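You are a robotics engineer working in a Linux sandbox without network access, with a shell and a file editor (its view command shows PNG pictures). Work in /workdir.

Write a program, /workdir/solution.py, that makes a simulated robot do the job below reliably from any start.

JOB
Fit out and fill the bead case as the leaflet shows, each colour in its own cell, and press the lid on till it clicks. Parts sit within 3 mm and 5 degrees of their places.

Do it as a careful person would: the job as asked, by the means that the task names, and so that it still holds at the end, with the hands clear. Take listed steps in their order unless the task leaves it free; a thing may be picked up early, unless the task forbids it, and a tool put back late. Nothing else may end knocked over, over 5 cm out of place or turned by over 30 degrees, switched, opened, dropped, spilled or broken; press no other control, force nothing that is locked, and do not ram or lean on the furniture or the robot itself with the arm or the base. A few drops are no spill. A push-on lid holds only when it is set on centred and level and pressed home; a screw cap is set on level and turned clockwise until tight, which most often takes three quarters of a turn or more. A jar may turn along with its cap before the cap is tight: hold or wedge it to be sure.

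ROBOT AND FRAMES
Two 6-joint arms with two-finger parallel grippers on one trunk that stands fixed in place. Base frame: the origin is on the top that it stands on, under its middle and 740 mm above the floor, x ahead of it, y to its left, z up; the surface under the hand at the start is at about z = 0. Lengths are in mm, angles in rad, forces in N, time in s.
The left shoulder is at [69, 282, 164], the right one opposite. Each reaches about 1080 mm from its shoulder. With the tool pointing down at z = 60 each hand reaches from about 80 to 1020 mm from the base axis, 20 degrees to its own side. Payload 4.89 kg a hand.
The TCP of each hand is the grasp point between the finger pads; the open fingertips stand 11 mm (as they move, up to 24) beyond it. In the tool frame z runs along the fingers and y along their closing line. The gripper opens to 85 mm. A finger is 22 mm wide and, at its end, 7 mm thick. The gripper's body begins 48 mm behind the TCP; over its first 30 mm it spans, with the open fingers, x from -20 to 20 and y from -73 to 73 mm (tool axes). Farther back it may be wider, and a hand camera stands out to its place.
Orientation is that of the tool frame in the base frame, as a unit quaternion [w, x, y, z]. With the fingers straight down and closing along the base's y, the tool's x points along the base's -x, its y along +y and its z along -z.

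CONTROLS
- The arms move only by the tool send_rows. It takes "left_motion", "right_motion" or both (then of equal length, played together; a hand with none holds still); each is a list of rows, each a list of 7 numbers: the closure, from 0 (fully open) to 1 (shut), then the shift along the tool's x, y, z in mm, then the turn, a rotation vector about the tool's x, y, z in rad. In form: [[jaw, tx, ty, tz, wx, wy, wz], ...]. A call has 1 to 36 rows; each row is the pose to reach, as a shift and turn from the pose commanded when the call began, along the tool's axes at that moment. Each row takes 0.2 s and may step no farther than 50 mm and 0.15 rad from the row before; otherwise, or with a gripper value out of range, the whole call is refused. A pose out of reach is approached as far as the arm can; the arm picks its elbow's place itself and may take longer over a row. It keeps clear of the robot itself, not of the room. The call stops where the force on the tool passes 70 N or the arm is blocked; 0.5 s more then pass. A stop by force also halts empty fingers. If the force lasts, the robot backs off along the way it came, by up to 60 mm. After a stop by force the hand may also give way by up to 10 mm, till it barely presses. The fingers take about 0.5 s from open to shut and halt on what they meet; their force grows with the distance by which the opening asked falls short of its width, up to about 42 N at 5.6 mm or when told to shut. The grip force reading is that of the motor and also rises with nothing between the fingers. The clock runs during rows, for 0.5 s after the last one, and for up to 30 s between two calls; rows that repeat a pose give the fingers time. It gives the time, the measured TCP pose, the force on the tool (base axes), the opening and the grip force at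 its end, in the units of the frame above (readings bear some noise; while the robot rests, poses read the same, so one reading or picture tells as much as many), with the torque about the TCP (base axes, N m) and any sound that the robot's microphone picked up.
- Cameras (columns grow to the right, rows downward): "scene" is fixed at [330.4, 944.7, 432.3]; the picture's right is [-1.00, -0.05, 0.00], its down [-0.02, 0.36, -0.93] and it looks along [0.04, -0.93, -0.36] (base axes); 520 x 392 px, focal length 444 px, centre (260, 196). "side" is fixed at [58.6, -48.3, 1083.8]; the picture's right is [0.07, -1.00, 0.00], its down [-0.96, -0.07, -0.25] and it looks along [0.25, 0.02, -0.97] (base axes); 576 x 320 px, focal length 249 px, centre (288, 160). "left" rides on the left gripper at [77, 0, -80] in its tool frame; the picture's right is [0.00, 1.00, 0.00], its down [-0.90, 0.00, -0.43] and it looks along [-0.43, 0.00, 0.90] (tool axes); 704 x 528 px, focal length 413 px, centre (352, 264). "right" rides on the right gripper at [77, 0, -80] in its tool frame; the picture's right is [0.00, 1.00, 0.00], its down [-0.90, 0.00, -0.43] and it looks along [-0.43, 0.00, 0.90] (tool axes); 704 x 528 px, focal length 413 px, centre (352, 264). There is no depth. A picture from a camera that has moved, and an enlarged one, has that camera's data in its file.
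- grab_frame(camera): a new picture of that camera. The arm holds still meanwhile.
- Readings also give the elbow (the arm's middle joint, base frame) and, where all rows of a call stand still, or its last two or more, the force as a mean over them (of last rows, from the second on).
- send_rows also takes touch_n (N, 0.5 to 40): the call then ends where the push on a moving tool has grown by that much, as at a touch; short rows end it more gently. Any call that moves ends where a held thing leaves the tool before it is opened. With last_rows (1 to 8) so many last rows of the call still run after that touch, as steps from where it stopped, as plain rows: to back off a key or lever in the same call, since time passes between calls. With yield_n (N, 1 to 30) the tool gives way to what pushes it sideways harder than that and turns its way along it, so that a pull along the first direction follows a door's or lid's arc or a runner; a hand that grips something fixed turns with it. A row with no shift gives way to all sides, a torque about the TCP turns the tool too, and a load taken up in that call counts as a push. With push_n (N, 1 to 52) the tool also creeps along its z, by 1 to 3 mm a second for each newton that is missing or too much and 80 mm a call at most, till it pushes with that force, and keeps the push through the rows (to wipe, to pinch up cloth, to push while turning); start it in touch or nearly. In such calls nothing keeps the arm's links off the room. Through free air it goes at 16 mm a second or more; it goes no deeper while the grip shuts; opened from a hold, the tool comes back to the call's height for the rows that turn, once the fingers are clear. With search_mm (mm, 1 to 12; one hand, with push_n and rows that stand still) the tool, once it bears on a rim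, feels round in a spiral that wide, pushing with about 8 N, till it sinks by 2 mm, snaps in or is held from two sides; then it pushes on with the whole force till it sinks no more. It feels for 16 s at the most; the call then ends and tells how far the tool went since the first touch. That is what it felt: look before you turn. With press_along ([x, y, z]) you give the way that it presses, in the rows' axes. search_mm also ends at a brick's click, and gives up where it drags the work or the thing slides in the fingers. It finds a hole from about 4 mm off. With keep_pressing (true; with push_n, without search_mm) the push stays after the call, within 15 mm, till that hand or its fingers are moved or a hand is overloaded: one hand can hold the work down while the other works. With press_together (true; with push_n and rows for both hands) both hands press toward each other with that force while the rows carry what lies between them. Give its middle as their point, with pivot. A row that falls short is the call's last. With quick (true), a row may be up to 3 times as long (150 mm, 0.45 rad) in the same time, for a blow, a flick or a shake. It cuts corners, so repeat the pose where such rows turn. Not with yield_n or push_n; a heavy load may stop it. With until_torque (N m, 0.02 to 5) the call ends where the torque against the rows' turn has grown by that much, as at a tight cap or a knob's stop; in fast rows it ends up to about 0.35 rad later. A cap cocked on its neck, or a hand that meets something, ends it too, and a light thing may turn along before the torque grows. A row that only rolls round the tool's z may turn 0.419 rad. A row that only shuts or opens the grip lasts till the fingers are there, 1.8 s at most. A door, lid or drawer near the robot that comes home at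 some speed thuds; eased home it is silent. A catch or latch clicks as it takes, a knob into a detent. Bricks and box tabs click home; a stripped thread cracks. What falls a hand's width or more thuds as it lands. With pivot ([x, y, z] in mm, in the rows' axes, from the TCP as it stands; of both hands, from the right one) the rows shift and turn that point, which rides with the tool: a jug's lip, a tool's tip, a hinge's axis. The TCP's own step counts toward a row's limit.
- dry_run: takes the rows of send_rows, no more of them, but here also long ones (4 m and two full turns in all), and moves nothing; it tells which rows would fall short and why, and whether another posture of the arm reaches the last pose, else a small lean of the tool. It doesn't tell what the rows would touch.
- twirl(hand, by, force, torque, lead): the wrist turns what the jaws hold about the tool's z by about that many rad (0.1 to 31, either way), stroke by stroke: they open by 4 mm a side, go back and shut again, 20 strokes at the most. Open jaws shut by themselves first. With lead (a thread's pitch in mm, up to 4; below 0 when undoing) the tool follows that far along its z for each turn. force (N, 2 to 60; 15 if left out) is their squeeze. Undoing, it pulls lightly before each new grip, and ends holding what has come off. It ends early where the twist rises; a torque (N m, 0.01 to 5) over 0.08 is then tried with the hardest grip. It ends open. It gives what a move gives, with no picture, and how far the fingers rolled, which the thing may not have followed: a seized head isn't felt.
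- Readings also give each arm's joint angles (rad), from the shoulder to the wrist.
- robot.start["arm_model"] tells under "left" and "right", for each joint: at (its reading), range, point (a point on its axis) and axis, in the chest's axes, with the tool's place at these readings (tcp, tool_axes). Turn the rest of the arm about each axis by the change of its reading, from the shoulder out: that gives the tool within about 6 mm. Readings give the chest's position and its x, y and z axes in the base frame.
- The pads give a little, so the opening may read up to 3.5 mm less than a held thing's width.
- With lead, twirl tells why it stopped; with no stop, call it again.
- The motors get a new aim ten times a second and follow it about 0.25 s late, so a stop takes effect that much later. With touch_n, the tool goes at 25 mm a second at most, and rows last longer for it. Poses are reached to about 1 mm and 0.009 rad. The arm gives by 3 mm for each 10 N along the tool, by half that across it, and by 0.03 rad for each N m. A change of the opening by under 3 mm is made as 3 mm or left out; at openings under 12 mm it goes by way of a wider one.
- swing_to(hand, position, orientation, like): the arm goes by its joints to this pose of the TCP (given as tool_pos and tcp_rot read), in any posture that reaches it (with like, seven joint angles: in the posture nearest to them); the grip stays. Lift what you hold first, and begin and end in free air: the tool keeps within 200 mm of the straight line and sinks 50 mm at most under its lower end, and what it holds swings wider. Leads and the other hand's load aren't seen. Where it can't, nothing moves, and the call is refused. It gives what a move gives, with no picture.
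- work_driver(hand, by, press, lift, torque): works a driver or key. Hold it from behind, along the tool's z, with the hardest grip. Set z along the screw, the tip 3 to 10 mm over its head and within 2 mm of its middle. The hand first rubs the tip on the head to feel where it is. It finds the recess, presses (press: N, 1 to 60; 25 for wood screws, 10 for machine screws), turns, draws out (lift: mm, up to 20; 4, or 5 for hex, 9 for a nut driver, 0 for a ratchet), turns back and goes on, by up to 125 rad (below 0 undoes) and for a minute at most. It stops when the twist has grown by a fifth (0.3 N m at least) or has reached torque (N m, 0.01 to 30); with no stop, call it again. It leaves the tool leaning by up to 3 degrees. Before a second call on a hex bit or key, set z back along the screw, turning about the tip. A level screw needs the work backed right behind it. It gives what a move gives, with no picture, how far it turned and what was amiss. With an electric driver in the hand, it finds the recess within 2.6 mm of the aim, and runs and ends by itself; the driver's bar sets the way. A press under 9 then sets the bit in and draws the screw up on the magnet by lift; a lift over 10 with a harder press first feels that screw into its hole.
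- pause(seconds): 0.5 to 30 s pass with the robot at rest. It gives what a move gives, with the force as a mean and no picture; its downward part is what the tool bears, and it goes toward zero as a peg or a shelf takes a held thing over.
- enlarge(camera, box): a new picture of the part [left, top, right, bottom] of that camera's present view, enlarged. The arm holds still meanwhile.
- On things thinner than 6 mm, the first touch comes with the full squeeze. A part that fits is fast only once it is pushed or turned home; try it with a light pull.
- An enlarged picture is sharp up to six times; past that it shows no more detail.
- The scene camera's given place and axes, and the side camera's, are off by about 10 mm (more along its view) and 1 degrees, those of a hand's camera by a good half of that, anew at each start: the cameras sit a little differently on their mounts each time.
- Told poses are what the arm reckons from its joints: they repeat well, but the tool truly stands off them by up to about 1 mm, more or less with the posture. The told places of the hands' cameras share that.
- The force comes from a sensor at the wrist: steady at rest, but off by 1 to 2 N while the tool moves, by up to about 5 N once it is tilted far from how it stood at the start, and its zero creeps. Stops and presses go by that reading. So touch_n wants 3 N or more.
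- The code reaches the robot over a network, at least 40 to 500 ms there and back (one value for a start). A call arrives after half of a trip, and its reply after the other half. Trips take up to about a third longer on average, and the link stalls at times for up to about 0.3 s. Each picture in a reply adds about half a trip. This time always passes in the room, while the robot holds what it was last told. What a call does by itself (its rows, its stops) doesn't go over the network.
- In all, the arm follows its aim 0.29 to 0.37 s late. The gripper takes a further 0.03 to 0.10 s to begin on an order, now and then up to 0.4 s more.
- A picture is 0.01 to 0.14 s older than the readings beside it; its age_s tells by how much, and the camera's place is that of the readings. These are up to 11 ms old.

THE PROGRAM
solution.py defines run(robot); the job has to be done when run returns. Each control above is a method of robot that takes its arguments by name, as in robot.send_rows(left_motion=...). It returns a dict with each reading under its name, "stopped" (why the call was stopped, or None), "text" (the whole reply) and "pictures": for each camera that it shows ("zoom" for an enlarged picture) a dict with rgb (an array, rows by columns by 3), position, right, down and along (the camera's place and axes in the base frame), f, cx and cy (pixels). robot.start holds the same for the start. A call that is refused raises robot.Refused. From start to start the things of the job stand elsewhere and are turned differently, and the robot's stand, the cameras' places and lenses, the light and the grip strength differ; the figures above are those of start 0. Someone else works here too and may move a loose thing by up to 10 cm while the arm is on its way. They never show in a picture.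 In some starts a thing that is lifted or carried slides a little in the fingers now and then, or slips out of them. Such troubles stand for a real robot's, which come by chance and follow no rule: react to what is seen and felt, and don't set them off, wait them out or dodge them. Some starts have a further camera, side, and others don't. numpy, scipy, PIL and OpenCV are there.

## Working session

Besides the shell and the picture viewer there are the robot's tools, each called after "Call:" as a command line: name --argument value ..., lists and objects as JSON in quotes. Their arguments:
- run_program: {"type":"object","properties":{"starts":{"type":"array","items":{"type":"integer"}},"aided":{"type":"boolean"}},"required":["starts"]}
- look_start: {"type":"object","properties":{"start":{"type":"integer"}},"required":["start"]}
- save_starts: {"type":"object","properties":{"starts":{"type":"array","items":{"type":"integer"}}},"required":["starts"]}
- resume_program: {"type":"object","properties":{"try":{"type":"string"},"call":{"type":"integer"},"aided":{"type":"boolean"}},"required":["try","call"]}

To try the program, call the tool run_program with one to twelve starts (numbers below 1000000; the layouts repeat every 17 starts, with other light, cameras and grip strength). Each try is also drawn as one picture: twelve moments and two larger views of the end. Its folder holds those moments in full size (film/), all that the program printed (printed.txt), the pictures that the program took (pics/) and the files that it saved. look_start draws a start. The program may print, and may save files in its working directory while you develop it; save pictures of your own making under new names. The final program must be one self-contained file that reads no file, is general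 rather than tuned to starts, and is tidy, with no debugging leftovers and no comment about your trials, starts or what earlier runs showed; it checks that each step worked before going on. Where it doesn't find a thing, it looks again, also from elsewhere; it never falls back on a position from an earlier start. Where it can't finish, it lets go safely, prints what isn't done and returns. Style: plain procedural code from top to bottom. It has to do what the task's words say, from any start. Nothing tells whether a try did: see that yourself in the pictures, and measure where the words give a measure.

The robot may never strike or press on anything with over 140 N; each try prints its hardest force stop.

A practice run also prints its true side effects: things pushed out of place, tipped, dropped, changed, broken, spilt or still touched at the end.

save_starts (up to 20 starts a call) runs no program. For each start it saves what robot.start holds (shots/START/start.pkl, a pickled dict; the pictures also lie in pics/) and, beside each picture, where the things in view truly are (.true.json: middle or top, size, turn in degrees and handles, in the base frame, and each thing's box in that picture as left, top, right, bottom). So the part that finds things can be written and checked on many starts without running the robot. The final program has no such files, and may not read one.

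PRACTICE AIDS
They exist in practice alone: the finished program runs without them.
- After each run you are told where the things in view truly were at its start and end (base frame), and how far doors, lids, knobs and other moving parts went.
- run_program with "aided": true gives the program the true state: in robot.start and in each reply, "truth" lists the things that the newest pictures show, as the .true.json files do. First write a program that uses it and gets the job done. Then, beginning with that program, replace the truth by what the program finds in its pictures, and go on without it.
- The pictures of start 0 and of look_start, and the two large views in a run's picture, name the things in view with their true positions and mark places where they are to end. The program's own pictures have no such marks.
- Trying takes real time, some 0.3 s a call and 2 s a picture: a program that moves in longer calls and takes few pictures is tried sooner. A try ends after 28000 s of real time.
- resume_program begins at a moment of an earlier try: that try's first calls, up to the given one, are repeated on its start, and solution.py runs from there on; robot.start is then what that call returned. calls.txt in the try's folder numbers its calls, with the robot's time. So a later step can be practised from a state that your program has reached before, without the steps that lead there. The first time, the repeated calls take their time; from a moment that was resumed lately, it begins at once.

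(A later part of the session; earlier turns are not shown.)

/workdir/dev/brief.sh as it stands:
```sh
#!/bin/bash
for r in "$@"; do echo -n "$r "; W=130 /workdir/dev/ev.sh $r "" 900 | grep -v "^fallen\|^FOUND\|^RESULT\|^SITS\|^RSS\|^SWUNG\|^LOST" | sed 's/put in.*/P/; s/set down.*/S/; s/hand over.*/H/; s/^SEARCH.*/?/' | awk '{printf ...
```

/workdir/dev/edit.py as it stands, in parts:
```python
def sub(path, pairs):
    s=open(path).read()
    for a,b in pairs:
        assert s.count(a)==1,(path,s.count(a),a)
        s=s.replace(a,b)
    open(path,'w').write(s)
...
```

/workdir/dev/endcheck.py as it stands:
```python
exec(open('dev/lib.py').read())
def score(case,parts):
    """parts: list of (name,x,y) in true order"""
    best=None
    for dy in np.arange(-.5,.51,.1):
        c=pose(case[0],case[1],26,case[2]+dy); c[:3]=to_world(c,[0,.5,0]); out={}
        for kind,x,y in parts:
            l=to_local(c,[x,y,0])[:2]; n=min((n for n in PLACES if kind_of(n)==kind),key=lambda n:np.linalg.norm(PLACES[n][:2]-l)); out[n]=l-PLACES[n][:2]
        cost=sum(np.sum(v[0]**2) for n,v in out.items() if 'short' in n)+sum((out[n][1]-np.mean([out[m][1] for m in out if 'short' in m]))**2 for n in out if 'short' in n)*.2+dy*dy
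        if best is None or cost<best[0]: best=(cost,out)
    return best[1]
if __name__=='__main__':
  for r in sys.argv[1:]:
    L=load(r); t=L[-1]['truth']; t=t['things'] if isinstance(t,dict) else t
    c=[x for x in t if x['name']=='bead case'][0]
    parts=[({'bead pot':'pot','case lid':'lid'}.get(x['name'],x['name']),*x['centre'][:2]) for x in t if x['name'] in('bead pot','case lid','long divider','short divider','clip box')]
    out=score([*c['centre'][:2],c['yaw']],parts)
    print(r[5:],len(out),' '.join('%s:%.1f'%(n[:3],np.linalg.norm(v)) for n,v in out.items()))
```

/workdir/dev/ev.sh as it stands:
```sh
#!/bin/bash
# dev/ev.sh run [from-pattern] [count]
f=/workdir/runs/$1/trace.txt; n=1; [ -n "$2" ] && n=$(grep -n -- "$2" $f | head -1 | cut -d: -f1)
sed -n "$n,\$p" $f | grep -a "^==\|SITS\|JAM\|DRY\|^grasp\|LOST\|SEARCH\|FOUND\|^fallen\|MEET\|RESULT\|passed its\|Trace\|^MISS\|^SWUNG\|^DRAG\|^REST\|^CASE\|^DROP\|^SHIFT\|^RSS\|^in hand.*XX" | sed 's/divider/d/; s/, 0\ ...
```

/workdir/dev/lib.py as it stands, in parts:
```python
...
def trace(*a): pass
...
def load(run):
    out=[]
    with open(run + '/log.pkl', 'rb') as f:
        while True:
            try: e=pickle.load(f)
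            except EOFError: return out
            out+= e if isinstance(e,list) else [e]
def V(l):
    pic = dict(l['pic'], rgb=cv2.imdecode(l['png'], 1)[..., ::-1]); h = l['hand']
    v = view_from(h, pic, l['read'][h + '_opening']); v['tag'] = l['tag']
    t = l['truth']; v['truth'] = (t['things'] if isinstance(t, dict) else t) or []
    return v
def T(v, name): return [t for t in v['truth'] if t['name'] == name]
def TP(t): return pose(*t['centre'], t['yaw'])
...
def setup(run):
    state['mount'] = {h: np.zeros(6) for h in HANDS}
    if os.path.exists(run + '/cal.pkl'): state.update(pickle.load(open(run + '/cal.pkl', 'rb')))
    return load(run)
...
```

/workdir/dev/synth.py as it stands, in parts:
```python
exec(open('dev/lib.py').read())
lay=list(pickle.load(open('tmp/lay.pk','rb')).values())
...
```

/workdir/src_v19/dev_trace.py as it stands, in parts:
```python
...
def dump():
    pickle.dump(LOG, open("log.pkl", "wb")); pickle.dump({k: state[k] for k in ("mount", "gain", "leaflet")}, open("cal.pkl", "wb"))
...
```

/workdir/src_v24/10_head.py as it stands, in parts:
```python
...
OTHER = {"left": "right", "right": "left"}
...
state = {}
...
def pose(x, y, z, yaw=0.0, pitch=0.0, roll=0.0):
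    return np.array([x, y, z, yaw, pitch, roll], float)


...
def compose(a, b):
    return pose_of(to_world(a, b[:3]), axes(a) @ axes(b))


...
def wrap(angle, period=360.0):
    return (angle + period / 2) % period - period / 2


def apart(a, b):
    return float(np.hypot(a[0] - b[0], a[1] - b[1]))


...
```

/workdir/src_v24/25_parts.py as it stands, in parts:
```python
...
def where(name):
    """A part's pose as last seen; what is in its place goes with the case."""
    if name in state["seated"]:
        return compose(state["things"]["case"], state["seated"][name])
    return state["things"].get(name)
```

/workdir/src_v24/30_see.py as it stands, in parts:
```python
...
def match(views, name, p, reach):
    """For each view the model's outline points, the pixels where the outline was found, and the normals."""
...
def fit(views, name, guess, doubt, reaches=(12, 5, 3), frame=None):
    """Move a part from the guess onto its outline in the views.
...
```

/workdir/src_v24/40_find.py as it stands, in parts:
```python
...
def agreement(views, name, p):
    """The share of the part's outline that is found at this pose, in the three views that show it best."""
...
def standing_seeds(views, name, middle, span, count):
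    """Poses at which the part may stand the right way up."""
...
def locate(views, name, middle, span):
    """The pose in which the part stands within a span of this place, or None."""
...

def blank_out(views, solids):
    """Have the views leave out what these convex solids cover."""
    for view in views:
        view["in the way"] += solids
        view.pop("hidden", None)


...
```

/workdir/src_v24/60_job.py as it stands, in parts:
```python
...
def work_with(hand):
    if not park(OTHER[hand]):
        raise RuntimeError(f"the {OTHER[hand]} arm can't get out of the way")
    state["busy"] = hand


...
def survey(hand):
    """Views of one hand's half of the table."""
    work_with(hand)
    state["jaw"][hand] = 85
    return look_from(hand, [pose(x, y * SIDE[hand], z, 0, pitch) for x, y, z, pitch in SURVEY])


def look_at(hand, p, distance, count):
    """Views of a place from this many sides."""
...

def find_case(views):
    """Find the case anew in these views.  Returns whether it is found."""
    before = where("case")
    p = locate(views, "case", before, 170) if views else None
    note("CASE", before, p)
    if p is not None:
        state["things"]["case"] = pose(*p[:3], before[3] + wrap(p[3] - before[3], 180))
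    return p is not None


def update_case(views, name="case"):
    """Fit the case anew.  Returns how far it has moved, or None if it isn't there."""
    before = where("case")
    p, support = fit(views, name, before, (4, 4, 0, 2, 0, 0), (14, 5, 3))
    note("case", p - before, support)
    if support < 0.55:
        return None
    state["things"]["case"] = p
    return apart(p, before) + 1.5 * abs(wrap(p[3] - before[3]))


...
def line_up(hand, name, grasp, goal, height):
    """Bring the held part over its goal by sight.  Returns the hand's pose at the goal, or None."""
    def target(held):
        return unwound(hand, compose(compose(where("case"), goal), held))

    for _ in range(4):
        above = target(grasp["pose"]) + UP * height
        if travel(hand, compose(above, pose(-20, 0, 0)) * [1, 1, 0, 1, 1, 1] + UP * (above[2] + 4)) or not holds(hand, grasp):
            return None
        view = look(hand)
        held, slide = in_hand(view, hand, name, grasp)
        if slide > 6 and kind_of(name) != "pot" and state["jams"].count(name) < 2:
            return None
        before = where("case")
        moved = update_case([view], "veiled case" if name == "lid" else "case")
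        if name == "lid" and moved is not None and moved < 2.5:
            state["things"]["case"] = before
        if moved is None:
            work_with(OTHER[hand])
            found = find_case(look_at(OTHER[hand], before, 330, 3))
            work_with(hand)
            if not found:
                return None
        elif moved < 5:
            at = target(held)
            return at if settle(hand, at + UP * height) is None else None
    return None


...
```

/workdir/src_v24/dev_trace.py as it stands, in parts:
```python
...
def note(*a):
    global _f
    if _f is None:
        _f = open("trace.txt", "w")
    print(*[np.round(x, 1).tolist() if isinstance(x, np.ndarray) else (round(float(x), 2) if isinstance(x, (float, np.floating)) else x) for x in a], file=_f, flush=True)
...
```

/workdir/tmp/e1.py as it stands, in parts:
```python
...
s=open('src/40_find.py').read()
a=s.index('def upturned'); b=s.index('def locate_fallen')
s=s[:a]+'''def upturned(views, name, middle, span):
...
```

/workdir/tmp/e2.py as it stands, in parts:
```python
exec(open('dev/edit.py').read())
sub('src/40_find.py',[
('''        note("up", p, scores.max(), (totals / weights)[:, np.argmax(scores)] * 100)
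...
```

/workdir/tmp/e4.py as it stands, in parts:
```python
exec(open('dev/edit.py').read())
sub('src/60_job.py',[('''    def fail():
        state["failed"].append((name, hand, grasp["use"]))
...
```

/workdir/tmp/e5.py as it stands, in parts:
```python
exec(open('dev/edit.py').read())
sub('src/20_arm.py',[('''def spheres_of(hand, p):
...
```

Call:
run_program --starts '[85,86,87,88,89,90]' --aided true

```text
start 85: the program ran to its end; ended at 1375 s after 888 calls; force stops 0; side effects: none; picture: runs/030_start85/film.png
truly, at the start (base frame, mm): bead case middle [312.0, 92.0, 26.0], turned -90.0 degrees; long divider middle [466.0, 330.0, 19.0], turned -84.0 degrees; long divider middle [433.0, 327.0, 19.0], turned -84.0 degrees; short divider middle [334.0, 315.0, 19.0], turned -84.0 degrees; short divider middle [367.0, 319.0, 19.0], turned -84.0 degrees; short divider middle [400.0, 323.0, 19.0], turned -84.0 degrees; bead pot middle [243.0, -83.0, 21.0], turned -36.0 degrees; bead pot middle [438.0, 51.0, 21.0], turned -8.0 degrees; bead pot middle [113.0, 104.0, 21.0], turned -166.0 degrees; bead pot middle [125.0, -151.0, 21.0], turned 176.0 degrees; bead pot middle [208.0, 402.0, 21.0], turned 128.0 degrees; bead pot middle [163.0, -10.0, 21.0], turned -161.0 degrees; bead pot middle [464.0, -30.0, 21.0], turned 177.0 degrees; bead pot middle [160.0, 319.0, 21.0], turned -61.0 degrees; clip box middle [164.0, 248.0, 20.0], turned -15.0 degrees; case lid middle [393.0, -203.0, 19.0], turned -77.0 degrees
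truly, at the end (base frame, mm): bead case middle [312.0, 93.0, 26.0], turned -90.0 degrees; long divider middle [330.0, 92.0, 19.0], turned -90.0 degrees; long divider middle [279.0, 93.0, 19.0], turned -90.0 degrees; short divider middle [326.0, 48.0, 19.0], turned -1.0 degrees; short divider middle [326.0, 92.0, 19.0], turned 0.0 degrees; short divider middle [326.0, 137.0, 19.0], turned 0.0 degrees; bead pot middle [357.0, 160.0, 25.0], turned 25.0 degrees; bead pot middle [356.0, 115.0, 25.0], turned -67.0 degrees; bead pot middle [355.0, 70.0, 25.0], turned 133.0 degrees; bead pot middle [356.0, 24.0, 25.0], turned -124.0 degrees; bead pot middle [305.0, 161.0, 25.0], turned 69.0 degrees; bead pot middle [305.0, 116.0, 25.0], turned 141.0 degrees; bead pot middle [304.0, 71.0, 25.0], turned 118.0 degrees; bead pot middle [304.0, 25.0, 25.0], turned -122.0 degrees; clip box middle [258.0, 92.0, 24.0], turned -90.0 degrees; case lid middle [313.0, 93.0, 63.0], turned -90.0 degrees
The case is filled and its lid is on.

start 86: the program ran to its end; ended at 2090 s after 1328 calls; force stops 0; side effects: none; picture: runs/030_start86/film.png
truly, at the start (base frame, mm): bead case middle [370.0, 51.0, 26.0], turned -84.0 degrees; long divider middle [451.0, 260.0, 19.0], turned -105.0 degrees; long divider middle [419.0, 268.0, 19.0], turned -105.0 degrees; short divider middle [323.0, 294.0, 19.0], turned -105.0 degrees; short divider middle [355.0, 286.0, 19.0], turned -105.0 degrees; short divider middle [387.0, 277.0, 19.0], turned -105.0 degrees; bead pot middle [161.0, -278.0, 21.0], turned -66.0 degrees; bead pot middle [494.0, -28.0, 21.0], turned 143.0 degrees; bead pot middle [359.0, 391.0, 21.0], turned -81.0 degrees; bead pot middle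 [229.0, -288.0, 21.0], turned -134.0 degrees; bead pot middle [249.0, 62.0, 21.0], turned 125.0 degrees; bead pot middle [226.0, -56.0, 21.0], turned 163.0 degrees; bead pot middle [234.0, 261.0, 21.0], turned 98.0 degrees; bead pot middle [227.0, 368.0, 21.0], turned 18.0 degrees; clip box middle [134.0, 207.0, 20.0], turned -52.0 degrees; case lid middle [418.0, -183.0, 19.0], turned -100.0 degrees
truly, at the end (base frame, mm): bead case middle [368.0, 49.0, 26.0], turned -84.0 degrees; long divider middle [385.0, 51.0, 19.0], turned -84.0 degrees; long divider middle [335.0, 45.0, 19.0], turned -84.0 degrees; short divider middle [382.0, 51.0, 19.0], turned 6.0 degrees; short divider middle [386.0, 5.0, 19.0], turned 6.0 degrees; short divider middle [377.0, 95.0, 19.0], turned 6.0 degrees; bead pot middle [404.0, 122.0, 25.0], turned 17.0 degrees; bead pot middle [408.0, 76.0, 25.0], turned 75.0 degrees; bead pot middle [413.0, 30.0, 25.0], turned -140.0 degrees; bead pot middle [417.0, -14.0, 25.0], turned -73.0 degrees; bead pot middle [354.0, 116.0, 25.0], turned 63.0 degrees; bead pot middle [358.0, 71.0, 25.0], turned 106.0 degrees; bead pot middle [363.0, 25.0, 25.0], turned 45.0 degrees; bead pot middle [367.0, -20.0, 25.0], turned -23.0 degrees; clip box middle [315.0, 43.0, 24.0], turned 96.0 degrees; case lid middle [369.0, 49.0, 63.0], turned 96.0 degrees
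The case is filled and its lid is on.

start 87: the program ran to its end; ended at 8578 s after 4496 calls; force stops 0; side effects: none; picture: runs/030_start87/film.png
truly, at the start (base frame, mm): bead case middle [302.0, 44.0, 26.0], turned -86.0 degrees; long divider middle [405.0, 282.0, 19.0], turned -93.0 degrees; long divider middle [372.0, 284.0, 19.0], turned -93.0 degrees; short divider middle [273.0, 288.0, 19.0], turned -93.0 degrees; short divider middle [306.0, 287.0, 19.0], turned -93.0 degrees; short divider middle [339.0, 285.0, 19.0], turned -93.0 degrees; bead pot middle [65.0, -209.0, 21.0], turned 81.0 degrees; bead pot middle [418.0, -19.0, 21.0], turned 86.0 degrees; bead pot middle [151.0, 315.0, 21.0], turned -163.0 degrees; bead pot middle [82.0, -270.0, 21.0], turned -3.0 degrees; bead pot middle [182.0, 102.0, 21.0], turned 113.0 degrees; bead pot middle [52.0, 164.0, 21.0], turned 68.0 degrees; bead pot middle [100.0, -36.0, 21.0], turned 113.0 degrees; bead pot middle [118.0, 100.0, 21.0], turned 153.0 degrees; clip box middle [174.0, 195.0, 20.0], turned -176.0 degrees; case lid middle [337.0, -186.0, 19.0], turned -98.0 degrees
truly, at the end (base frame, mm): bead case middle [287.0, 40.0, 26.0], turned -87.0 degrees; long divider middle [305.0, 41.0, 19.0], turned -87.0 degrees; long divider middle [254.0, 38.0, 19.0], turned -86.0 degrees; short divider middle [304.0, -3.0, 19.0], turned 3.0 degrees; short divider middle [301.0, 42.0, 19.0], turned 3.0 degrees; short divider middle [299.0, 86.0, 19.0], turned 3.0 degrees; bead pot middle [333.0, 114.0, 25.0], turned 149.0 degrees; bead pot middle [334.0, 67.0, 25.0], turned 37.0 degrees; bead pot middle [337.0, 22.0, 25.0], turned 111.0 degrees; bead pot middle [338.0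, -22.0, 25.0], turned 79.0 degrees; bead pot middle [282.0, 109.0, 25.0], turned 113.0 degrees; bead pot middle [284.0, 65.0, 25.0], turned 11.0 degrees; bead pot middle [299.0, -321.0, 21.0], turned 136.0 degrees; bead pot middle [344.0, 285.0, 33.0], turned 135.0 degrees; clip box middle [174.0, 195.0, 20.0], turned -176.0 degrees; case lid middle [337.0, -186.0, 19.0], turned -98.0 degrees
Not in place: purple pot, pink pot, clip box, lid

start 88: the program ran to its end; ended at 3199 s after 2105 calls; force stops 0; side effects: none; picture: runs/030_start88/film.png
truly, at the start (base frame, mm): bead case middle [347.0, -24.0, 26.0], turned 83.0 degrees; long divider middle [439.0, 236.0, 19.0], turned -114.0 degrees; long divider middle [409.0, 250.0, 19.0], turned -114.0 degrees; short divider middle [319.0, 290.0, 19.0], turned -114.0 degrees; short divider middle [349.0, 277.0, 19.0], turned -114.0 degrees; short divider middle [379.0, 263.0, 19.0], turned -114.0 degrees; bead pot middle [470.0, -123.0, 21.0], turned 92.0 degrees; bead pot middle [131.0, 47.0, 21.0], turned 26.0 degrees; bead pot middle [147.0, 303.0, 21.0], turned 97.0 degrees; bead pot middle [473.0, -11.0, 21.0], turned 91.0 degrees; bead pot middle [136.0, 135.0, 21.0], turned -152.0 degrees; bead pot middle [216.0, -308.0, 21.0], turned 152.0 degrees; bead pot middle [204.0, 28.0, 21.0], turned 81.0 degrees; bead pot middle [208.0, 279.0, 21.0], turned 2.0 degrees; clip box middle [150.0, -95.0, 20.0], turned 75.0 degrees; case lid middle [388.0, -324.0, 19.0], turned -90.0 degrees
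truly, at the end (base frame, mm): bead case middle [346.0, -24.0, 26.0], turned 83.0 degrees; long divider middle [329.0, -22.0, 19.0], turned -97.0 degrees; long divider middle [380.0, -28.0, 19.0], turned -97.0 degrees; short divider middle [327.0, -67.0, 19.0], turned 174.0 degrees; short divider middle [338.0, 22.0, 19.0], turned 174.0 degrees; short divider middle [332.0, -23.0, 19.0], turned 173.0 degrees; bead pot middle [295.0, -85.0, 25.0], turned 148.0 degrees; bead pot middle [301.0, -41.0, 25.0], turned 77.0 degrees; bead pot middle [307.0, 2.0, 25.0], turned 16.0 degrees; bead pot middle [311.0, 48.0, 25.0], turned 166.0 degrees; bead pot middle [346.0, -92.0, 25.0], turned 138.0 degrees; bead pot middle [351.0, -47.0, 25.0], turned -168.0 degrees; bead pot middle [356.0, -2.0, 25.0], turned 139.0 degrees; bead pot middle [361.0, 42.0, 25.0], turned -64.0 degrees; clip box middle [199.0, -199.0, 20.0], turned -60.0 degrees; case lid middle [388.0, -324.0, 19.0], turned -90.0 degrees
Not in place: clip box, lid

start 89: the program ran to its end; ended at 1372 s after 862 calls; force stops 0; side effects: none; picture: runs/030_start89/film.png
truly, at the start (base frame, mm): bead case middle [333.0, 83.0, 26.0], turned -90.0 degrees; long divider middle [464.0, 296.0, 19.0], turned -93.0 degrees; long divider middle [431.0, 297.0, 19.0], turned -93.0 degrees; short divider middle [332.0, 302.0, 19.0], turned -93.0 degrees; short divider middle [365.0, 301.0, 19.0], turned -93.0 degrees; short divider middle [398.0, 299.0, 19.0], turned -93.0 degrees; bead pot middle [137.0, -170.0, 21.0], turned 153.0 degrees; bead pot middle [175.0, -6.0, 21.0], turned 62.0 degrees; bead pot middle [213.0, 344.0, 21.0], turned 119.0 degrees; bead pot middle [104.0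, -83.0, 21.0], turned -30.0 degrees; bead pot middle [200.0, 193.0, 21.0], turned 140.0 degrees; bead pot middle [227.0, -146.0, 21.0], turned -106.0 degrees; bead pot middle [454.0, 128.0, 21.0], turned 114.0 degrees; bead pot middle [490.0, 443.0, 21.0], turned 132.0 degrees; clip box middle [109.0, 119.0, 20.0], turned 90.0 degrees; case lid middle [408.0, -131.0, 19.0], turned -91.0 degrees
truly, at the end (base frame, mm): bead case middle [334.0, 80.0, 26.0], turned -91.0 degrees; long divider middle [351.0, 79.0, 19.0], turned -91.0 degrees; long divider middle [300.0, 80.0, 19.0], turned -91.0 degrees; short divider middle [347.0, 79.0, 19.0], turned -1.0 degrees; short divider middle [346.0, 34.0, 19.0], turned -1.0 degrees; short divider middle [348.0, 124.0, 19.0], turned -1.0 degrees; bead pot middle [377.0, 147.0, 25.0], turned -147.0 degrees; bead pot middle [377.0, 102.0, 25.0], turned 2.0 degrees; bead pot middle [376.0, 56.0, 25.0], turned 44.0 degrees; bead pot middle [376.0, 12.0, 25.0], turned 33.0 degrees; bead pot middle [327.0, 148.0, 25.0], turned 73.0 degrees; bead pot middle [326.0, 103.0, 25.0], turned -36.0 degrees; bead pot middle [325.0, 57.0, 25.0], turned 52.0 degrees; bead pot middle [325.0, 13.0, 25.0], turned 41.0 degrees; clip box middle [280.0, 80.0, 24.0], turned 89.0 degrees; case lid middle [334.0, 80.0, 63.0], turned -91.0 degrees
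The case is filled and its lid is on.

start 90: the program ran to its end; ended at 5381 s after 3354 calls; force stops 0; side effects: none; picture: runs/030_start90/film.png
truly, at the start (base frame, mm): bead case middle [271.0, 49.0, 26.0], turned -87.0 degrees; long divider middle [397.0, 315.0, 19.0], turned -92.0 degrees; long divider middle [364.0, 316.0, 19.0], turned -92.0 degrees; short divider middle [265.0, 319.0, 19.0], turned -92.0 degrees; short divider middle [298.0, 318.0, 19.0], turned -92.0 degrees; short divider middle [331.0, 317.0, 19.0], turned -92.0 degrees; bead pot middle [78.0, -157.0, 21.0], turned -91.0 degrees; bead pot middle [336.0, -92.0, 21.0], turned -5.0 degrees; bead pot middle [150.0, 240.0, 21.0], turned 93.0 degrees; bead pot middle [143.0, -70.0, 21.0], turned 109.0 degrees; bead pot middle [67.0, 280.0, 21.0], turned 88.0 degrees; bead pot middle [269.0, -171.0, 21.0], turned -56.0 degrees; bead pot middle [398.0, 116.0, 21.0], turned -112.0 degrees; bead pot middle [473.0, 388.0, 21.0], turned 148.0 degrees; clip box middle [135.0, 60.0, 20.0], turned 112.0 degrees; case lid middle [302.0, -318.0, 19.0], turned 177.0 degrees
truly, at the end (base frame, mm): bead case middle [271.0, 50.0, 26.0], turned -88.0 degrees; long divider middle [289.0, 51.0, 19.0], turned -88.0 degrees; long divider middle [238.0, 49.0, 19.0], turned -88.0 degrees; short divider middle [287.0, 6.0, 19.0], turned 2.0 degrees; short divider middle [285.0, 51.0, 19.0], turned 2.0 degrees; short divider middle [284.0, 95.0, 19.0], turned 2.0 degrees; bead pot middle [312.0, 120.0, 25.0], turned -32.0 degrees; bead pot middle [314.0, 75.0, 25.0], turned 59.0 degrees; bead pot middle [314.0, 29.0, 25.0], turned 36.0 degrees; bead pot middle [316.0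, -17.0, 25.0], turned 171.0 degrees; bead pot middle [262.0, 118.0, 25.0], turned 163.0 degrees; bead pot middle [263.0, 73.0, 25.0], turned 159.0 degrees; bead pot middle [263.0, 26.0, 25.0], turned -21.0 degrees; bead pot middle [267.0, -18.0, 25.0], turned 76.0 degrees; clip box middle [218.0, 48.0, 24.0], turned 92.0 degrees; case lid middle [460.0, -320.0, 19.0], turned -180.0 degrees
Not in place: lid
```

```bash
cd /workdir; dev/brief.sh $(ls runs | grep ^030) | grep .; python dev/endcheck.py runs/030_*
```

```text
030_start85 SHIF |long1: P SHIF SHIF |long2: P ? P CASE SHIF SHIF |short1: P JAM REST ? P |short2: P SHIF |short3: ? P CASE SHIF |red: P ? P |orange: P |yellow: P |green: P |teal: S REST P |blue: P |purple: P |pink: S REST P |clip: S REST P SHIF SHIF |lid: P ? P CASE 
030_start86 SHIF |long1: P CASE SHIF SHIF |long2: P ? P CASE |short1: ? P SHIF |short2: P JAM REST ? P SHIF |short3: P |red: S REST P |orange: P SHIF |yellow: P ? P |green: S REST P |teal: P |blue: P |purple: P |pink: S REST P |clip: S REST P SHIF SHIF |lid: P ? P JAM REST P JAM REST P JAM REST P JAM REST P JAM REST ? P CASE JAM REST ? P JAM REST P JAM REST |lid: ? P 
030_start87 SHIF |long1: P CASE |long2: P SHIF |short1: P JAM REST ? P SHIF |short2: ? P |short3: DRY DRY DRY P ? P |red: S REST P |orange: P |yellow: S REST ? P SHIF |green: S REST P CASE SHIF |teal: P CASE JAM REST ? P ? P CASE JAM REST P CASE JAM REST ? CASE CASE P |blue: P SHIF |purple: P CASE JAM REST ? P CASE JAM REST ? P CASE JAM REST ? S ? S ? S ? S REST P ? CASE S REST ? CASE S REST ? CASE S REST ? CASE CASE S ? CASE CASE S ? CASE CASE S REST ? CASE CASE |pink: P CASE JAM REST ? P CASE JAM REST ? P CASE JAM REST P CASE JAM REST P CASE JAM REST ? P CASE JAM REST ? P CASE JAM REST ? P CASE JAM REST |purple: ? CASE CASE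 P CASE JAM REST P CASE JAM REST P CASE JAM REST ? P CASE JAM REST P CASE JAM REST P CASE JAM REST P CASE JAM REST P CASE JAM REST |pink: ? P CASE JAM REST ? P CASE JAM REST ? P CASE JAM REST P CASE JAM REST P CASE JAM REST ? P CASE JAM REST ? P CASE JAM REST P CASE JAM REST |purple: ? P CASE JAM REST P CASE JAM REST P CASE JAM REST ? S REST ? CASE CASE S REST P CASE JAM REST P CASE JAM REST P CASE JAM REST |pink: ? P CASE JAM REST ? P CASE JAM REST ? P CASE JAM REST P CASE 
030_start88 SHIF |long1: P CASE SHIF |long2: P ? P SHIF |short1: ? P |short2: P |short3: P JAM REST ? P |red: P |orange: P |yellow: S REST P |green: P ? P |teal: P |blue: S REST P |purple: P |pink: S REST P SHIF SHIF |clip: P ? P CASE JAM REST P CASE JAM REST P CASE JAM REST P CASE JAM REST P CASE JAM REST P CASE JAM REST P CASE JAM REST P CASE JAM REST |clip: ? P CASE JAM REST P CASE JAM REST P CASE JAM REST P CASE JAM REST P CASE JAM REST P CASE JAM REST P CASE JAM REST P CASE JAM REST |clip: ? P CASE JAM REST P CASE JAM REST P CASE JAM REST P CASE JAM REST P CASE JAM REST P CASE JAM REST P CASE JAM REST P CASE JAM REST |clip: ? P CASE JAM REST P CASE JAM REST P CASE JAM REST P CASE JAM REST P CASE JAM REST P CASE JAM REST P CASE JAM REST P CASE JAM REST 
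030_start89 |long1: P SHIF |long2: P CASE SHIF |short1: P CASE SHIF |short2: ? P SHIF |short3: ? P SHIF |red: P CASE |orange: P SHIF |yellow: S ? S REST P |green: P |teal: P |blue: P SHIF |purple: P DRY DRY DRY DRY DRY CASE |pink: P SHIF |clip: P ? P SHIF |lid: P ? P 
030_start90 SHIF |long1: P ? P |long2: P JAM REST ? P SHIF SHIF |short1: ? P CASE SHIF |short2: ? P SHIF |short3: ? S REST ? P CASE |red: P |orange: P SHIF SHIF |yellow: S ? S REST P CASE |green: P SHIF |teal: S REST P CASE JAM REST P CASE JAM REST ? P CASE JAM REST ? P CASE JAM REST P CASE JAM REST ? P CASE JAM REST ? P CASE JAM REST |blue: P CASE JAM REST P CASE JAM REST P CASE JAM REST P CASE JAM REST P CASE JAM REST P CASE JAM REST P CASE JAM REST P CASE JAM REST |purple: P CASE JAM REST ? P CASE JAM REST ? P CASE JAM REST P CASE JAM REST ? P CASE JAM REST ? P CASE JAM REST P CASE |pink: P |teal: ? P |blue: ? P SHIF |clip: P ? P SHIF |lid: P CASE JAM REST P CASE JAM REST P CASE JAM REST P CASE JAM REST P CASE JAM REST P CASE JAM REST P CASE JAM REST P CASE JAM REST |lid: ? P CASE JAM REST P CASE JAM REST P CASE JAM REST P CASE JAM REST P CASE JAM REST P CASE JAM REST P CASE JAM REST P CASE JAM REST |lid: ? P CASE JAM REST P CASE JAM REST P CASE JAM REST P CASE JAM REST P CASE JAM REST P CASE JAM REST P CASE JAM REST P CASE JAM REST |lid: ? P CASE JAM REST P CASE JAM REST P CASE JAM REST P CA
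030_start85 15 lon:1.1 lon:0.6 sho:0.6 sho:1.0 sho:0.9 red:1.4 ora:0.6 yel:0.3 gre:1.5 tea:0.7 blu:1.0 pur:0.5 pin:0.5 cli:1.3 lid:0.5
030_start86 15 lon:0.4 lon:0.7 sho:0.8 sho:0.7 sho:0.2 red:1.2 ora:0.8 yel:1.1 gre:1.0 tea:1.0 blu:0.5 pur:1.0 pin:0.8 cli:0.9 lid:0.5
030_start87 14 lon:0.6 lon:0.5 sho:1.3 sho:1.2 sho:1.2 red:175.7 ora:5.5 yel:5.7 gre:4.7 tea:7.4 blu:7.0 pin:293.4 cli:168.9 lid:231.4
030_start88 15 lon:0.3 lon:0.6 sho:0.2 sho:0.3 sho:0.8 red:1.1 ora:0.7 yel:2.0 gre:0.4 tea:0.2 blu:0.4 pur:0.9 pin:1.0 cli:448.6 lid:303.1
030_start89 15 lon:0.7 lon:0.9 sho:0.9 sho:0.8 sho:1.0 red:2.0 ora:1.0 yel:0.9 gre:0.8 tea:0.7 blu:0.6 pur:0.8 pin:0.8 cli:1.3 lid:0.5
030_start90 15 lon:0.7 lon:0.6 sho:0.9 sho:0.6 sho:1.2 red:0.8 ora:1.1 yel:1.1 gre:1.2 tea:1.6 blu:1.2 pur:1.5 pin:1.5 cli:1.1 lid:546.8
```

```bash
cd /workdir; for r in 85 86 87 88 89 90; do echo == $r; grep -a "^CASE\|^SHIFT case" runs/030_start$r/trace.txt | sed 's/, 26.0//g; s/, -*0.0//g' | uniq -c | head -14; done
```

```text
== 85
      1 SHIFT case [-2.7, -29.3, 17.8]
      1 CASE [311.0, 64.2, -72.3] [314.3, 93.0, -90.0]
      1 SHIFT case [-7.7, 6.9, -1.5]
      1 SHIFT case [35.1, 21.5, -16.9]
      1 CASE [348.7, 114.6, -107.2] [314.5, 92.6, -90.2]
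      1 SHIFT case [-71.5, -56.6, -16.7]
      1 CASE [242.3, 36.3, -106.9] [313.7, 93.6, -90.3]
== 86
      1 SHIFT case [3.8, -21.1, -13.6]
      1 CASE [373.4, 28.7, -98.0] [369.4, 50.2, -84.2]
      1 SHIFT case [5.1, 17.1, -0.7]
      1 CASE [374.9, 66.6, -84.9] [369.6, 50.0, -84.2]
      1 SHIFT case [-0.0, -19.3, -10.2]
      1 CASE [369.1, 32.5, -84.5] None
== 87
      1 SHIFT case [-6.2, 19.2, -5.5]
      1 CASE [296.2, 64.2, -91.5] [303.7, 45.4, -86.1]
      1 SHIFT case [81.7, 57.6, -3.8]
      1 CASE [385.4, 101.2, -89.7] [304.2, 43.5, -85.9]
      1 SHIFT case [-9.9, 44.3, 4.0]
      4 CASE [295.0, 88.0, -81.9] None
      1 CASE [295.0, 88.0, -81.9] [304.2, 43.8, -86.1]
      1 SHIFT case [-22.4, 15.8, 18.0]
      6 CASE [281.4, 59.5, -68.0] None
      1 CASE [281.4, 59.5, -68.0] [265.9, 50.3, -86.7]
     62 CASE [265.9, 50.3, -86.7] None
== 88
      1 SHIFT case [1.8, -75.8, 18.7]
      1 CASE [347.2, -99.2, 101.9] [345.8, -23.2, 83.3]
      1 SHIFT case [33.7, -25.5, -13.5]
     32 CASE [378.5, -49.1, 69.9] None
== 89
      1 SHIFT case [11.7, -12.6, 19.6]
      1 CASE [345.1, 69.4, -71.0] [332.4, 83.2, -90.4]
      1 SHIFT case [8.0, 22.1, 3.2]
      1 CASE [341.6, 104.4, -87.2] [332.6, 83.3, -90.2]
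      1 SHIFT case [26.6, -26.1, 11.6]
      1 CASE [359.1, 55.5, -79.0] [332.4, 81.3, -90.5]
      1 SHIFT case [-75.0, 34.4, -9.3]
      1 CASE [257.0, 116.9, -99.8] [332.0, 82.4, -90.5]
== 90
      1 SHIFT case [-5.1, 14.8, 14.9]
      1 CASE [265.8, 65.9, -72.8] [271.1, 51.3, -87.8]
      1 SHIFT case [48.6, -41.9, 13.4]
      1 CASE [320.2, 9.5, -74.4] [272.1, 50.8, -87.8]
      1 SHIFT case [18.4, -2.9, 15.5]
      1 CASE [291.0, 48.1, -72.3] [272.1, 51.0, -87.8]
      1 SHIFT case [26.7, -16.5, 8.0]
     21 CASE [299.0, 34.4, -79.8] None
      1 CASE [299.0, 34.4, -79.8] [272.3, 50.9, -87.8]
      1 SHIFT case [21.5, -35.4, 5.2]
     32 CASE [292.8, 15.5, -82.5] None
```

```bash
cd /workdir; cat > dev/casebench.py <<'E'
exec(open('dev/lib.py').read())
import re
if sys.argv[1]=='make':
    k=0
    for r in sorted(glob.glob('runs/030*')+glob.glob('runs/027_start72')):
        L=None; pics=[]; seen={}
        for line in open(r+'/trace.txt',errors='ignore'):
            if line.startswith('  pic'):
                if 'look_at' in line: pics.append(int(line.split()[1]))
                else: pics=[]
            elif line.startswith(('fallen','SITS')): pics=[]
            elif line.startswith('CASE') and pics:
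                before=eval(line[5:line.index(']')+1]); key=(tuple(before),len(pics)); seen[key]=seen.get(key,0)+1
                if seen[key]<=2:
                    L=L or load(r); ls=[L[i] for i in pics]
                    pickle.dump(dict(run=r,ls=ls,before=np.array(before),cal=pickle.load(open(r+'/cal.pkl','rb')),res=line[line.index(']')+2:].strip()),open(f'tmp/cb_{k:03d}.pkl','wb')); k+=1
    print(k); sys.exit()
for f in sorted(glob.glob('tmp/cb_*.pkl')):
    if sys.argv[1]!='all' and f[7:10] not in sys.argv: continue
    o=pickle.load(open(f,'rb')); state.update(o['cal']); vs=[V(l) for l in o['ls']]
    state['things']=dict(o['ls'][-1]['things']); state['seated']=o['ls'][-1]['seated']; state['things']['case']=o['before']
    t=[x for v in vs for x in T(v,'bead case')][0]; tp=TP(t); tp[3]=o['before'][3]+wrap(tp[3]-o['before'][3],180); t0=time.time()
    seeds=standing_seeds(vs,'case',o['before'],170,5)
    q=fit(vs,'case',tp,(6,6,0,3,0,0),(9,4,3))[0]
    ok=find_case(vs); p=where('case')
    print(f[7:10],o['run'][5:],len(vs),len(state['seated']),'ok ' if ok and apart(p,tp)<3 else 'BAD' if ok else 'NONE',(p-tp)[[0,1,3]],'seeds',[(round(apart(s,tp)),round(wrap(s[3]-tp[3],180))) for s in seeds],'true agr %.2f'%agreement(vs,'case',q),'%.0fs'%(time.time()-t0))
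E
rm -f tmp/pb_[12]*.pkl; python dev/casebench.py make; python dev/casebench.py all
```

```text
36
000 027_start72 3 0 ok  [ 1.19  0.74 -0.37] seeds [(3, 0), (180, 12), (223, 0)] true agr 0.88 0s
001 030_start85 3 1 ok  [ 1.29  0.97 -0.05] seeds [(4, 0), (174, 0)] true agr 0.90 0s
002 030_start85 3 4 ok  [ 1.46  0.61 -0.23] seeds [(3, 0), (195, 0)] true agr 0.98 0s
003 030_start85 3 14 ok  [ 0.72  1.63 -0.26] seeds [(4, 0), (89, -90), (134, 48)] true agr 0.91 0s
004 030_start86 3 0 ok  [-0.63 -0.82 -0.24] seeds [(3, -6), (180, -18)] true agr 0.85 0s
005 030_start86 3 1 ok  [-0.43 -1.01 -0.19] seeds [(1, -6), (172, -6)] true agr 0.92 0s
006 030_start86 3 14 NONE [  1.1 -18.5   0.5] seeds [(26, 1), (77, 85), (166, 55), (146, -89)] true agr 1.00 0s
007 030_start87 3 0 ok  [ 1.7   1.45 -0.12] seeds [(4, -4)] true agr 0.83 0s
008 030_start87 3 8 ok  [1.18 0.54 0.06] seeds [(4, 2), (89, 74), (191, -22)] true agr 0.94 0s
009 030_start87 3 9 NONE [-8.  45.   4.1] seeds [(38, 2), (152, 86)] true agr 1.00 0s
010 030_start87 3 9 NONE [-8.  45.   4.1] seeds [(38, 2), (152, 86)] true agr 1.00 0s
011 030_start87 7 9 BAD [-44.99  -2.16  -0.03] seeds [(38, 2), (155, -88)] true agr 0.99 1s
012 030_start87 4 9 ok  [ 1.22  0.78 -0.08] seeds [(2, -4), (140, -4), (119, 56)] true agr 0.97 0s
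013 030_start87 3 11 NONE [-21.6  16.5  18. ] seeds [(37, 2)] true agr 0.99 0s
014 030_start87 3 11 NONE [-21.6  16.5  18. ] seeds [(37, 2)] true agr 1.00 0s
015 030_start87 4 11 NONE [-21.6  16.5  18. ] seeds [(37, -4), (114, -4)] true agr 0.97 0s
016 030_start87 4 11 NONE [-26.6   7.5  21. ] seeds [(37, -1)] true agr 0.99 0s
017 030_start87 4 11 NONE [-38.1  -0.7   0.3] seeds [(33, 3)] true agr 0.97 0s
018 030_start87 4 11 NONE [-38.1   5.3  -0.7] seeds [(33, -4)] true agr 0.99 0s
019 030_start87 3 11 NONE [-30.1  26.3   1.3] seeds [(30, -2)] true agr 0.98 0s
020 030_start87 3 11 NONE [-30.1  26.3   1.3] seeds [(30, -2)] true agr 0.97 0s
021 030_start87 7 11 NONE [-30.1  26.3   1.3] seeds [(30, -2)] true agr 0.95 0s
022 030_start88 3 0 ok  [-1.22  0.84  0.31] seeds [(0, 7), (241, 7), (206, -41)] true agr 0.72 0s
023 030_start88 3 13 NONE [ 32.5 -25.1 -13.1] seeds [(38, 1), (206, 13)] true agr 0.99 0s
024 030_start88 3 13 NONE [ 32.5 -25.1 -13.1] seeds [(38, 1), (206, 13)] true agr 0.99 0s
025 030_start89 3 1 ok  [-0.65  0.24 -0.37] seeds [(3, 0), (185, -12)] true agr 0.87 0s
026 030_start89 3 2 ok  [-0.42  0.26 -0.23] seeds [(2, 0), (180, 12)] true agr 0.92 0s
027 030_start89 3 5 ok  [-0.57 -0.69  0.48] seeds [(2, 1), (197, -23), (192, 85)] true agr 0.89 0s
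028 030_start89 3 11 ok  [-1.01 -0.6   0.48] seeds [(1, 1), (244, -41), (94, 73)] true agr 1.00 0s
029 030_start90 3 2 ok  [1.09 1.31 0.24] seeds [(1, -2)] true agr 0.93 0s
030 030_start90 3 4 ok  [1.1  0.79 0.17] seeds [(4, -2), (223, -26), (216, 76)] true agr 0.99 0s
031 030_start90 3 7 ok  [1.1  1.04 0.22] seeds [(3, -2), (106, 52), (122, 46)] true agr 1.00 0s
032 030_start90 3 9 NONE [ 28.  -15.6   8.2] seeds [(37, -2), (195, 28), (188, 88)] true agr 0.99 0s
033 030_start90 3 9 NONE [ 28.  -15.6   8.2] seeds [(37, -2), (195, 28), (188, 88)] true agr 0.99 0s
034 030_start90 3 14 NONE [ 21.8 -34.5   5.5] seeds [(27, -2), (71, 88), (140, 52)] true agr 0.98 0s
035 030_start90 3 14 NONE [ 21.8 -34.5   5.5] seeds [(27, -2), (71, 88), (140, 52)] true agr 0.98 0s
```

```bash
cd /workdir; python - <<'E'
import glob,re,numpy as np
from collections import defaultdict
S=defaultdict(list)
for f in sorted(glob.glob('runs/02[3489]*/trace.txt')):
    tag=''
    for l in open(f,errors='ignore'):
        if l.startswith('=='): name=l.split()[-1] if 'pot' in l or 'lid' in l else l.split()[1]
        if l.startswith('  pic'): tag=l.split()[2]
        if l.startswith('case ['):
            d=eval(l[5:l.index(']')+1]); S[(name,'line' if tag.startswith('line') else 'check' if 'check' in tag else 'other')].append((float(l.split()[-1]),np.hypot(*d[:2])+1.5*abs(d[3])))
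for k in sorted(S): a=np.array(S[k]); print(k,len(a),'support',np.percentile(a[:,0],[0,2,10,50]).round(2),'moved',np.percentile(a[:,1],[50,90,100]).round(1))
E
for r in 85 86 87 88 90; do echo == $r; grep -a "^SHIFT case\|^case \|^JAM\|^CASE\|^==\|^lid touch\|^lowered" runs/030_start$r/trace.txt | sed 's/, -*0.0//g' | grep -B5 -A1 "^JAM.*False" | head -$([ $r = 86 ] && echo 34 || echo 8) | cut -c1-70| tr '\n' ';'; echo; done
```

```text
('clip', 'check') 23 support [0.98 0.98 0.99 1.  ] moved [0.3 0.4 0.6]
('clip', 'line') 23 support [0.95 0.95 0.96 0.98] moved [0.4 1.3 2. ]
('lid', 'line') 23 support [0.94 0.94 0.94 0.95] moved [1.1 2.3 3. ]
('long', 'check') 48 support [0.78 0.81 0.88 0.97] moved [0.6 1.1 1.6]
('long', 'line') 49 support [0.72 0.81 0.83 0.92] moved [0.3 0.4 0.6]
('long', 'other') 8 support [0.61 0.62 0.64 0.69] moved [0.3 0.7 1.4]
('pot', 'check') 309 support [0.9  0.96 0.97 0.99] moved [0.2 0.5 2.1]
('pot', 'line') 191 support [0.78 0.84 0.91 0.98] moved [0.7 2.  2.8]
('pot', 'other') 9 support [0.9  0.9  0.92 0.96] moved [0.4 1.6 1.6]
('short', 'check') 72 support [0.84 0.88 0.96 0.99] moved [0.5 1.4 1.8]
('short', 'line') 72 support [0.95 0.97 0.98 1.  ] moved [0.3 0.4 1.7]
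== 85
SHIFT case [-7.7, 6.9, -1.5];== short divider 1;case [7.4, -6.7, 1.4] 0.99;case [-0.1] 0.99;lowered 14.06;JAM short divider 1 False;case [0.1, 0.4, -0.1] 0.78;
== 86
lowered 0.37;case [-0.1] 1.0;== short divider 2;case [-0.3, 0.1, -0.1] 0.95;lowered 26.36;JAM short divider 2 False;case [-1.5, 0.1] 0.99;--;SHIFT case [-0.0, -19.3, -10.2];== lid;case [1.6, 0.1, 10.2] 0.75;case [-0.1, 0.1] 0.75;lid touch 3.74;JAM lid False;case [-0.5, -0.1] 0.74;lid touch 6.63;JAM lid False;case [0.9, 0.1, 0.2] 0.75;lid touch 3.63;JAM lid False;case [0.8, 0.1] 0.75;lid touch 3.03;JAM lid False;case [-0.6, 2.5, -0.3] 0.92;lid touch 6.23;JAM lid False;case [-0.3, 3.4, -0.1] 0.47;CASE [369.1, 32.5, 26.0, -84.5] None;JAM lid True;case [-0.7, 3.3, -0.1] 0.58;lid touch 6.81;JAM lid False;case [1.1, 3.6, 0.3] 0.62;lid touch 3.34;
== 87
lowered -0.14;case [0.1, 0.2] 0.99;== short divider 1;case [-0.3, -0.1, 0.1] 0.99;lowered 14.06;JAM short divider 1 False;case [0.5, -0.1] 0.89;
== 88
lowered 0.37;case [-0.3, -0.2] 1.0;== short divider 3;case [-0.1] 0.99;lowered 15.17;JAM short divider 3 False;case [0.2] 1.0;
== 90
lowered 0.07;case [0.6, 0.3, 0.1] 0.76;== long divider 2;case [-0.3, 0.1] 0.97;lowered 16.46;JAM long divider 2 False;case [-0.5, 1.3, -0.2] 0.88;
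```

```bash
cd /workdir; python - <<'E'
import glob,re,numpy as np
from collections import defaultdict
S=defaultdict(list); B=defaultdict(list)
for f in sorted(glob.glob('runs/02[3-9]*/trace.txt')+glob.glob('runs/030*/trace.txt')):
    tag=''
    for l in open(f,errors='ignore'):
        if l.startswith('  pic'): tag=l.split()[2]
        m=re.match(r'part (.*?) (\[.*?\]) (\S+) (\S+) \| true (\[.*?\]) yaw (\S+) tilt (\S+)',l)
        if m:
            k=('pot' if 'pot' in m[1] else m[1].rstrip(' 123'), 'close' if tag.startswith('close') else 'exam' if tag.startswith('look_at>examine') else 'refresh', 'up' if float(m[7])<3 else 'tilt')
            e=np.linalg.norm(eval(m[5])); (S if e<4 else B)[k].append(float(m[4]))
for k in sorted(S): print(k,len(S[k]),'good',np.percentile(S[k],[0,1,5,25,50]).round(2),'bad',sorted([x for x in B[k] if x>.3],reverse=True)[:12])
E
grep -a -h "^part rack" runs/02[5-9]*/trace.txt | awk '{print $NF}' | sort -n | awk '{a[NR]=$1} END{print NR,a[1],a[int(NR*.02)],a[int(NR*.1)],a[int(NR*.5)]}'
```

```text
('clip box', 'close', 'tilt') 2 good [0.7  0.7  0.7  0.71 0.72] bad []
('clip box', 'close', 'up') 153 good [0.56 0.6  0.65 0.75 0.81] bad []
('clip box', 'refresh', 'up') 216 good [0.21 0.34 0.47 0.58 0.64] bad []
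('lid', 'close', 'tilt') 6 good [0.68 0.69 0.73 0.87 0.88] bad []
('lid', 'close', 'up') 153 good [0.5  0.5  0.51 0.61 0.84] bad [0.77, 0.54]
('lid', 'refresh', 'up') 53 good [0.54 0.55 0.59 0.67 0.73] bad []
('long divider', 'close', 'tilt') 10 good [0.87 0.87 0.88 0.9  0.92] bad []
('long divider', 'close', 'up') 171 good [0.82 0.83 0.9  0.96 0.98] bad [0.81, 0.78, 0.77]
('long divider', 'refresh', 'up') 63 good [0.48 0.52 0.6  0.76 0.83] bad [0.68, 0.63]
('pot', 'close', 'tilt') 303 good [0.   0.52 0.77 0.85 0.93] bad [1.0, 1.0, 0.96, 0.96, 0.91, 0.85, 0.85, 0.84, 0.84, 0.81, 0.79, 0.79]
('pot', 'close', 'up') 1071 good [0.   0.64 0.82 0.92 0.97] bad []
('pot', 'refresh', 'tilt') 89 good [0.83 0.85 0.88 0.95 0.97] bad []
('pot', 'refresh', 'up') 701 good [0.55 0.64 0.75 0.87 0.93] bad []
('short divider', 'close', 'tilt') 30 good [0.61 0.64 0.76 0.9  0.94] bad []
('short divider', 'close', 'up') 232 good [0.56 0.61 0.7  0.89 0.93] bad [0.73, 0.73, 0.68, 0.67, 0.62, 0.48, 0.45, 0.42]
('short divider', 'exam', 'tilt') 3 good [0.71 0.71 0.71 0.72 0.72] bad []
('short divider', 'exam', 'up') 91 good [0.56 0.61 0.68 0.72 0.76] bad [0.58, 0.52, 0.51, 0.44]
('short divider', 'refresh', 'tilt') 12 good [0.5  0.5  0.52 0.56 0.6 ] bad []
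('short divider', 'refresh', 'up') 324 good [0.39 0.5  0.59 0.67 0.72] bad [0.61, 0.57, 0.57, 0.57, 0.56, 0.56, 0.55, 0.54, 0.54, 0.53, 0.53, 0.52]
235 0.39 0.42 0.47 0.69
```

```bash
cd /workdir; cat > tmp/e6.py <<'E'
exec(open('dev/edit.py').read())
sub('src/40_find.py',[('''def blank_out(views''','''def locate_case(views, middle, span):
    """The case's pose within a span of this place, or None.  What fills it shifts its seeds, so their surroundings are tried too."""
    guesses = [compose(seed, pose(x, y, 0)) for seed in standing_seeds(views, "case", middle, span, 2)
               for x in range(-40, 41, 20) for y in range(-40, 41, 20)]
    poses = [fit(views, "case", guess, (10, 10, 0, 5, 0, 0), (20, 9, 4, 3))[0] for guess in guesses]
    share, p = max(((agreement(views, "case", p), p) for p in poses), key=lambda entry: entry[0], default=(0, None))
    note("case share", share)
    return p if share > 0.6 else None


def blank_out(views''')])
sub('src/60_job.py',[
('''def find_case(views):
    """Find the case anew in these views.  Returns whether it is found."""
    before = where("case")
    p = locate(views, "case", before, 170) if views else None
''','''def find_case(views, span=170):
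    """Find the case anew in these views.  Returns whether it is found."""
    before = where("case")
    p = locate_case(views, before, span)
'''),
('''def update_case(views, name="case"):''','''def update_case(views, name="case", enough=0.55):'''),
('''    if support < 0.55:
        return None
    state["things"]["case"] = p''','''    if support < enough:
        return None
    state["things"]["case"] = p'''),
('''    for _ in range(4):
        above = target''','''    enough = 0.82
    for _ in range(5):
        above = target'''),
('''"veiled case" if name == "lid" else "case")''','''"veiled case" if name == "lid" else "case", enough)'''),
('''            work_with(OTHER[hand])
            found = find_case(look_at(OTHER[hand], before, 330, 3))
            work_with(hand)
            if not found:
                return None
''','''            work_with(OTHER[hand])
            views, enough = look_at(OTHER[hand], before, 330, 3), 0.55
            find_case(views) or find_case(views + survey(OTHER[hand]), 300)
            work_with(hand)
''')])
E
python tmp/e6.py; sed -i 's/^    ok=find_case(vs)/    got=[]; note=lambda *a: got.append(a); ok=find_case(vs)/; s/,.seeds.,\[.*in seeds\],/,"%.2f"%got[0][1],/' dev/casebench.py; python dev/casebench.py all
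```

```text
000 027_start72 3 0 ok  [ 1.19  0.73 -0.37] 0.88 true agr 0.88 4s
001 030_start85 3 1 ok  [ 1.29  0.97 -0.05] 0.91 true agr 0.90 3s
002 030_start85 3 4 ok  [ 1.45  0.61 -0.23] 0.98 true agr 0.98 4s
003 030_start85 3 14 ok  [ 0.72  1.62 -0.26] 0.92 true agr 0.91 4s
004 030_start86 3 0 ok  [-0.62 -0.82 -0.24] 0.85 true agr 0.85 4s
005 030_start86 3 1 ok  [-0.42 -1.01 -0.19] 0.92 true agr 0.92 4s
006 030_start86 3 14 ok  [-0.76 -0.78  0.4 ] 1.00 true agr 1.00 4s
007 030_start87 3 0 ok  [ 1.71  1.44 -0.12] 0.83 true agr 0.83 2s
008 030_start87 3 8 ok  [1.17 0.54 0.06] 0.95 true agr 0.94 4s
009 030_start87 3 9 ok  [ 2.09  1.22 -0.08] 1.00 true agr 1.00 4s
010 030_start87 3 9 ok  [ 2.08  1.2  -0.1 ] 1.00 true agr 1.00 4s
011 030_start87 7 9 ok  [1.87 1.05 0.02] 0.99 true agr 0.99 7s
012 030_start87 4 9 ok  [ 1.24  0.79 -0.08] 0.97 true agr 0.97 4s
013 030_start87 3 11 ok  [ 1.97  1.16 -0.1 ] 0.99 true agr 0.99 2s
014 030_start87 3 11 ok  [ 1.95  1.1  -0.14] 1.00 true agr 1.00 2s
015 030_start87 4 11 ok  [1.32 0.7  0.07] 0.97 true agr 0.97 5s
016 030_start87 4 11 ok  [1.17 0.51 0.52] 0.99 true agr 0.99 2s
017 030_start87 4 11 ok  [1.52 1.47 0.34] 0.97 true agr 0.97 3s
018 030_start87 4 11 ok  [ 2.16  1.49 -0.35] 0.99 true agr 0.99 3s
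019 030_start87 3 11 ok  [ 2.18  0.67 -0.12] 0.98 true agr 0.98 2s
020 030_start87 3 11 ok  [ 2.14  0.75 -0.11] 0.97 true agr 0.97 2s
021 030_start87 7 11 ok  [ 1.27  0.42 -0.09] 0.96 true agr 0.95 5s
022 030_start88 3 0 ok  [-1.22  0.84  0.3 ] 0.75 true agr 0.72 3s
023 030_start88 3 13 ok  [-1.09  0.45  0.48] 0.99 true agr 0.99 5s
024 030_start88 3 13 ok  [-0.92  0.52  0.48] 0.99 true agr 0.99 4s
025 030_start89 3 1 ok  [-0.65  0.23 -0.37] 0.87 true agr 0.87 4s
026 030_start89 3 2 ok  [-0.42  0.26 -0.23] 0.92 true agr 0.92 4s
027 030_start89 3 5 ok  [-0.56 -0.69  0.49] 0.89 true agr 0.89 4s
028 030_start89 3 11 ok  [-1.01 -0.61  0.47] 1.00 true agr 1.00 2s
029 030_start90 3 2 ok  [1.1  1.31 0.24] 0.93 true agr 0.93 2s
030 030_start90 3 4 ok  [1.1  0.78 0.18] 0.99 true agr 0.99 4s
031 030_start90 3 7 ok  [1.1  1.04 0.22] 1.00 true agr 1.00 4s
032 030_start90 3 9 ok  [1.12 1.12 0.22] 0.99 true agr 0.99 3s
033 030_start90 3 9 ok  [1.29 1.06 0.25] 0.99 true agr 0.99 3s
034 030_start90 3 14 ok  [0.54 0.91 0.22] 0.98 true agr 0.98 4s
035 030_start90 3 14 ok  [0.41 0.88 0.21] 0.98 true agr 0.98 4s
```

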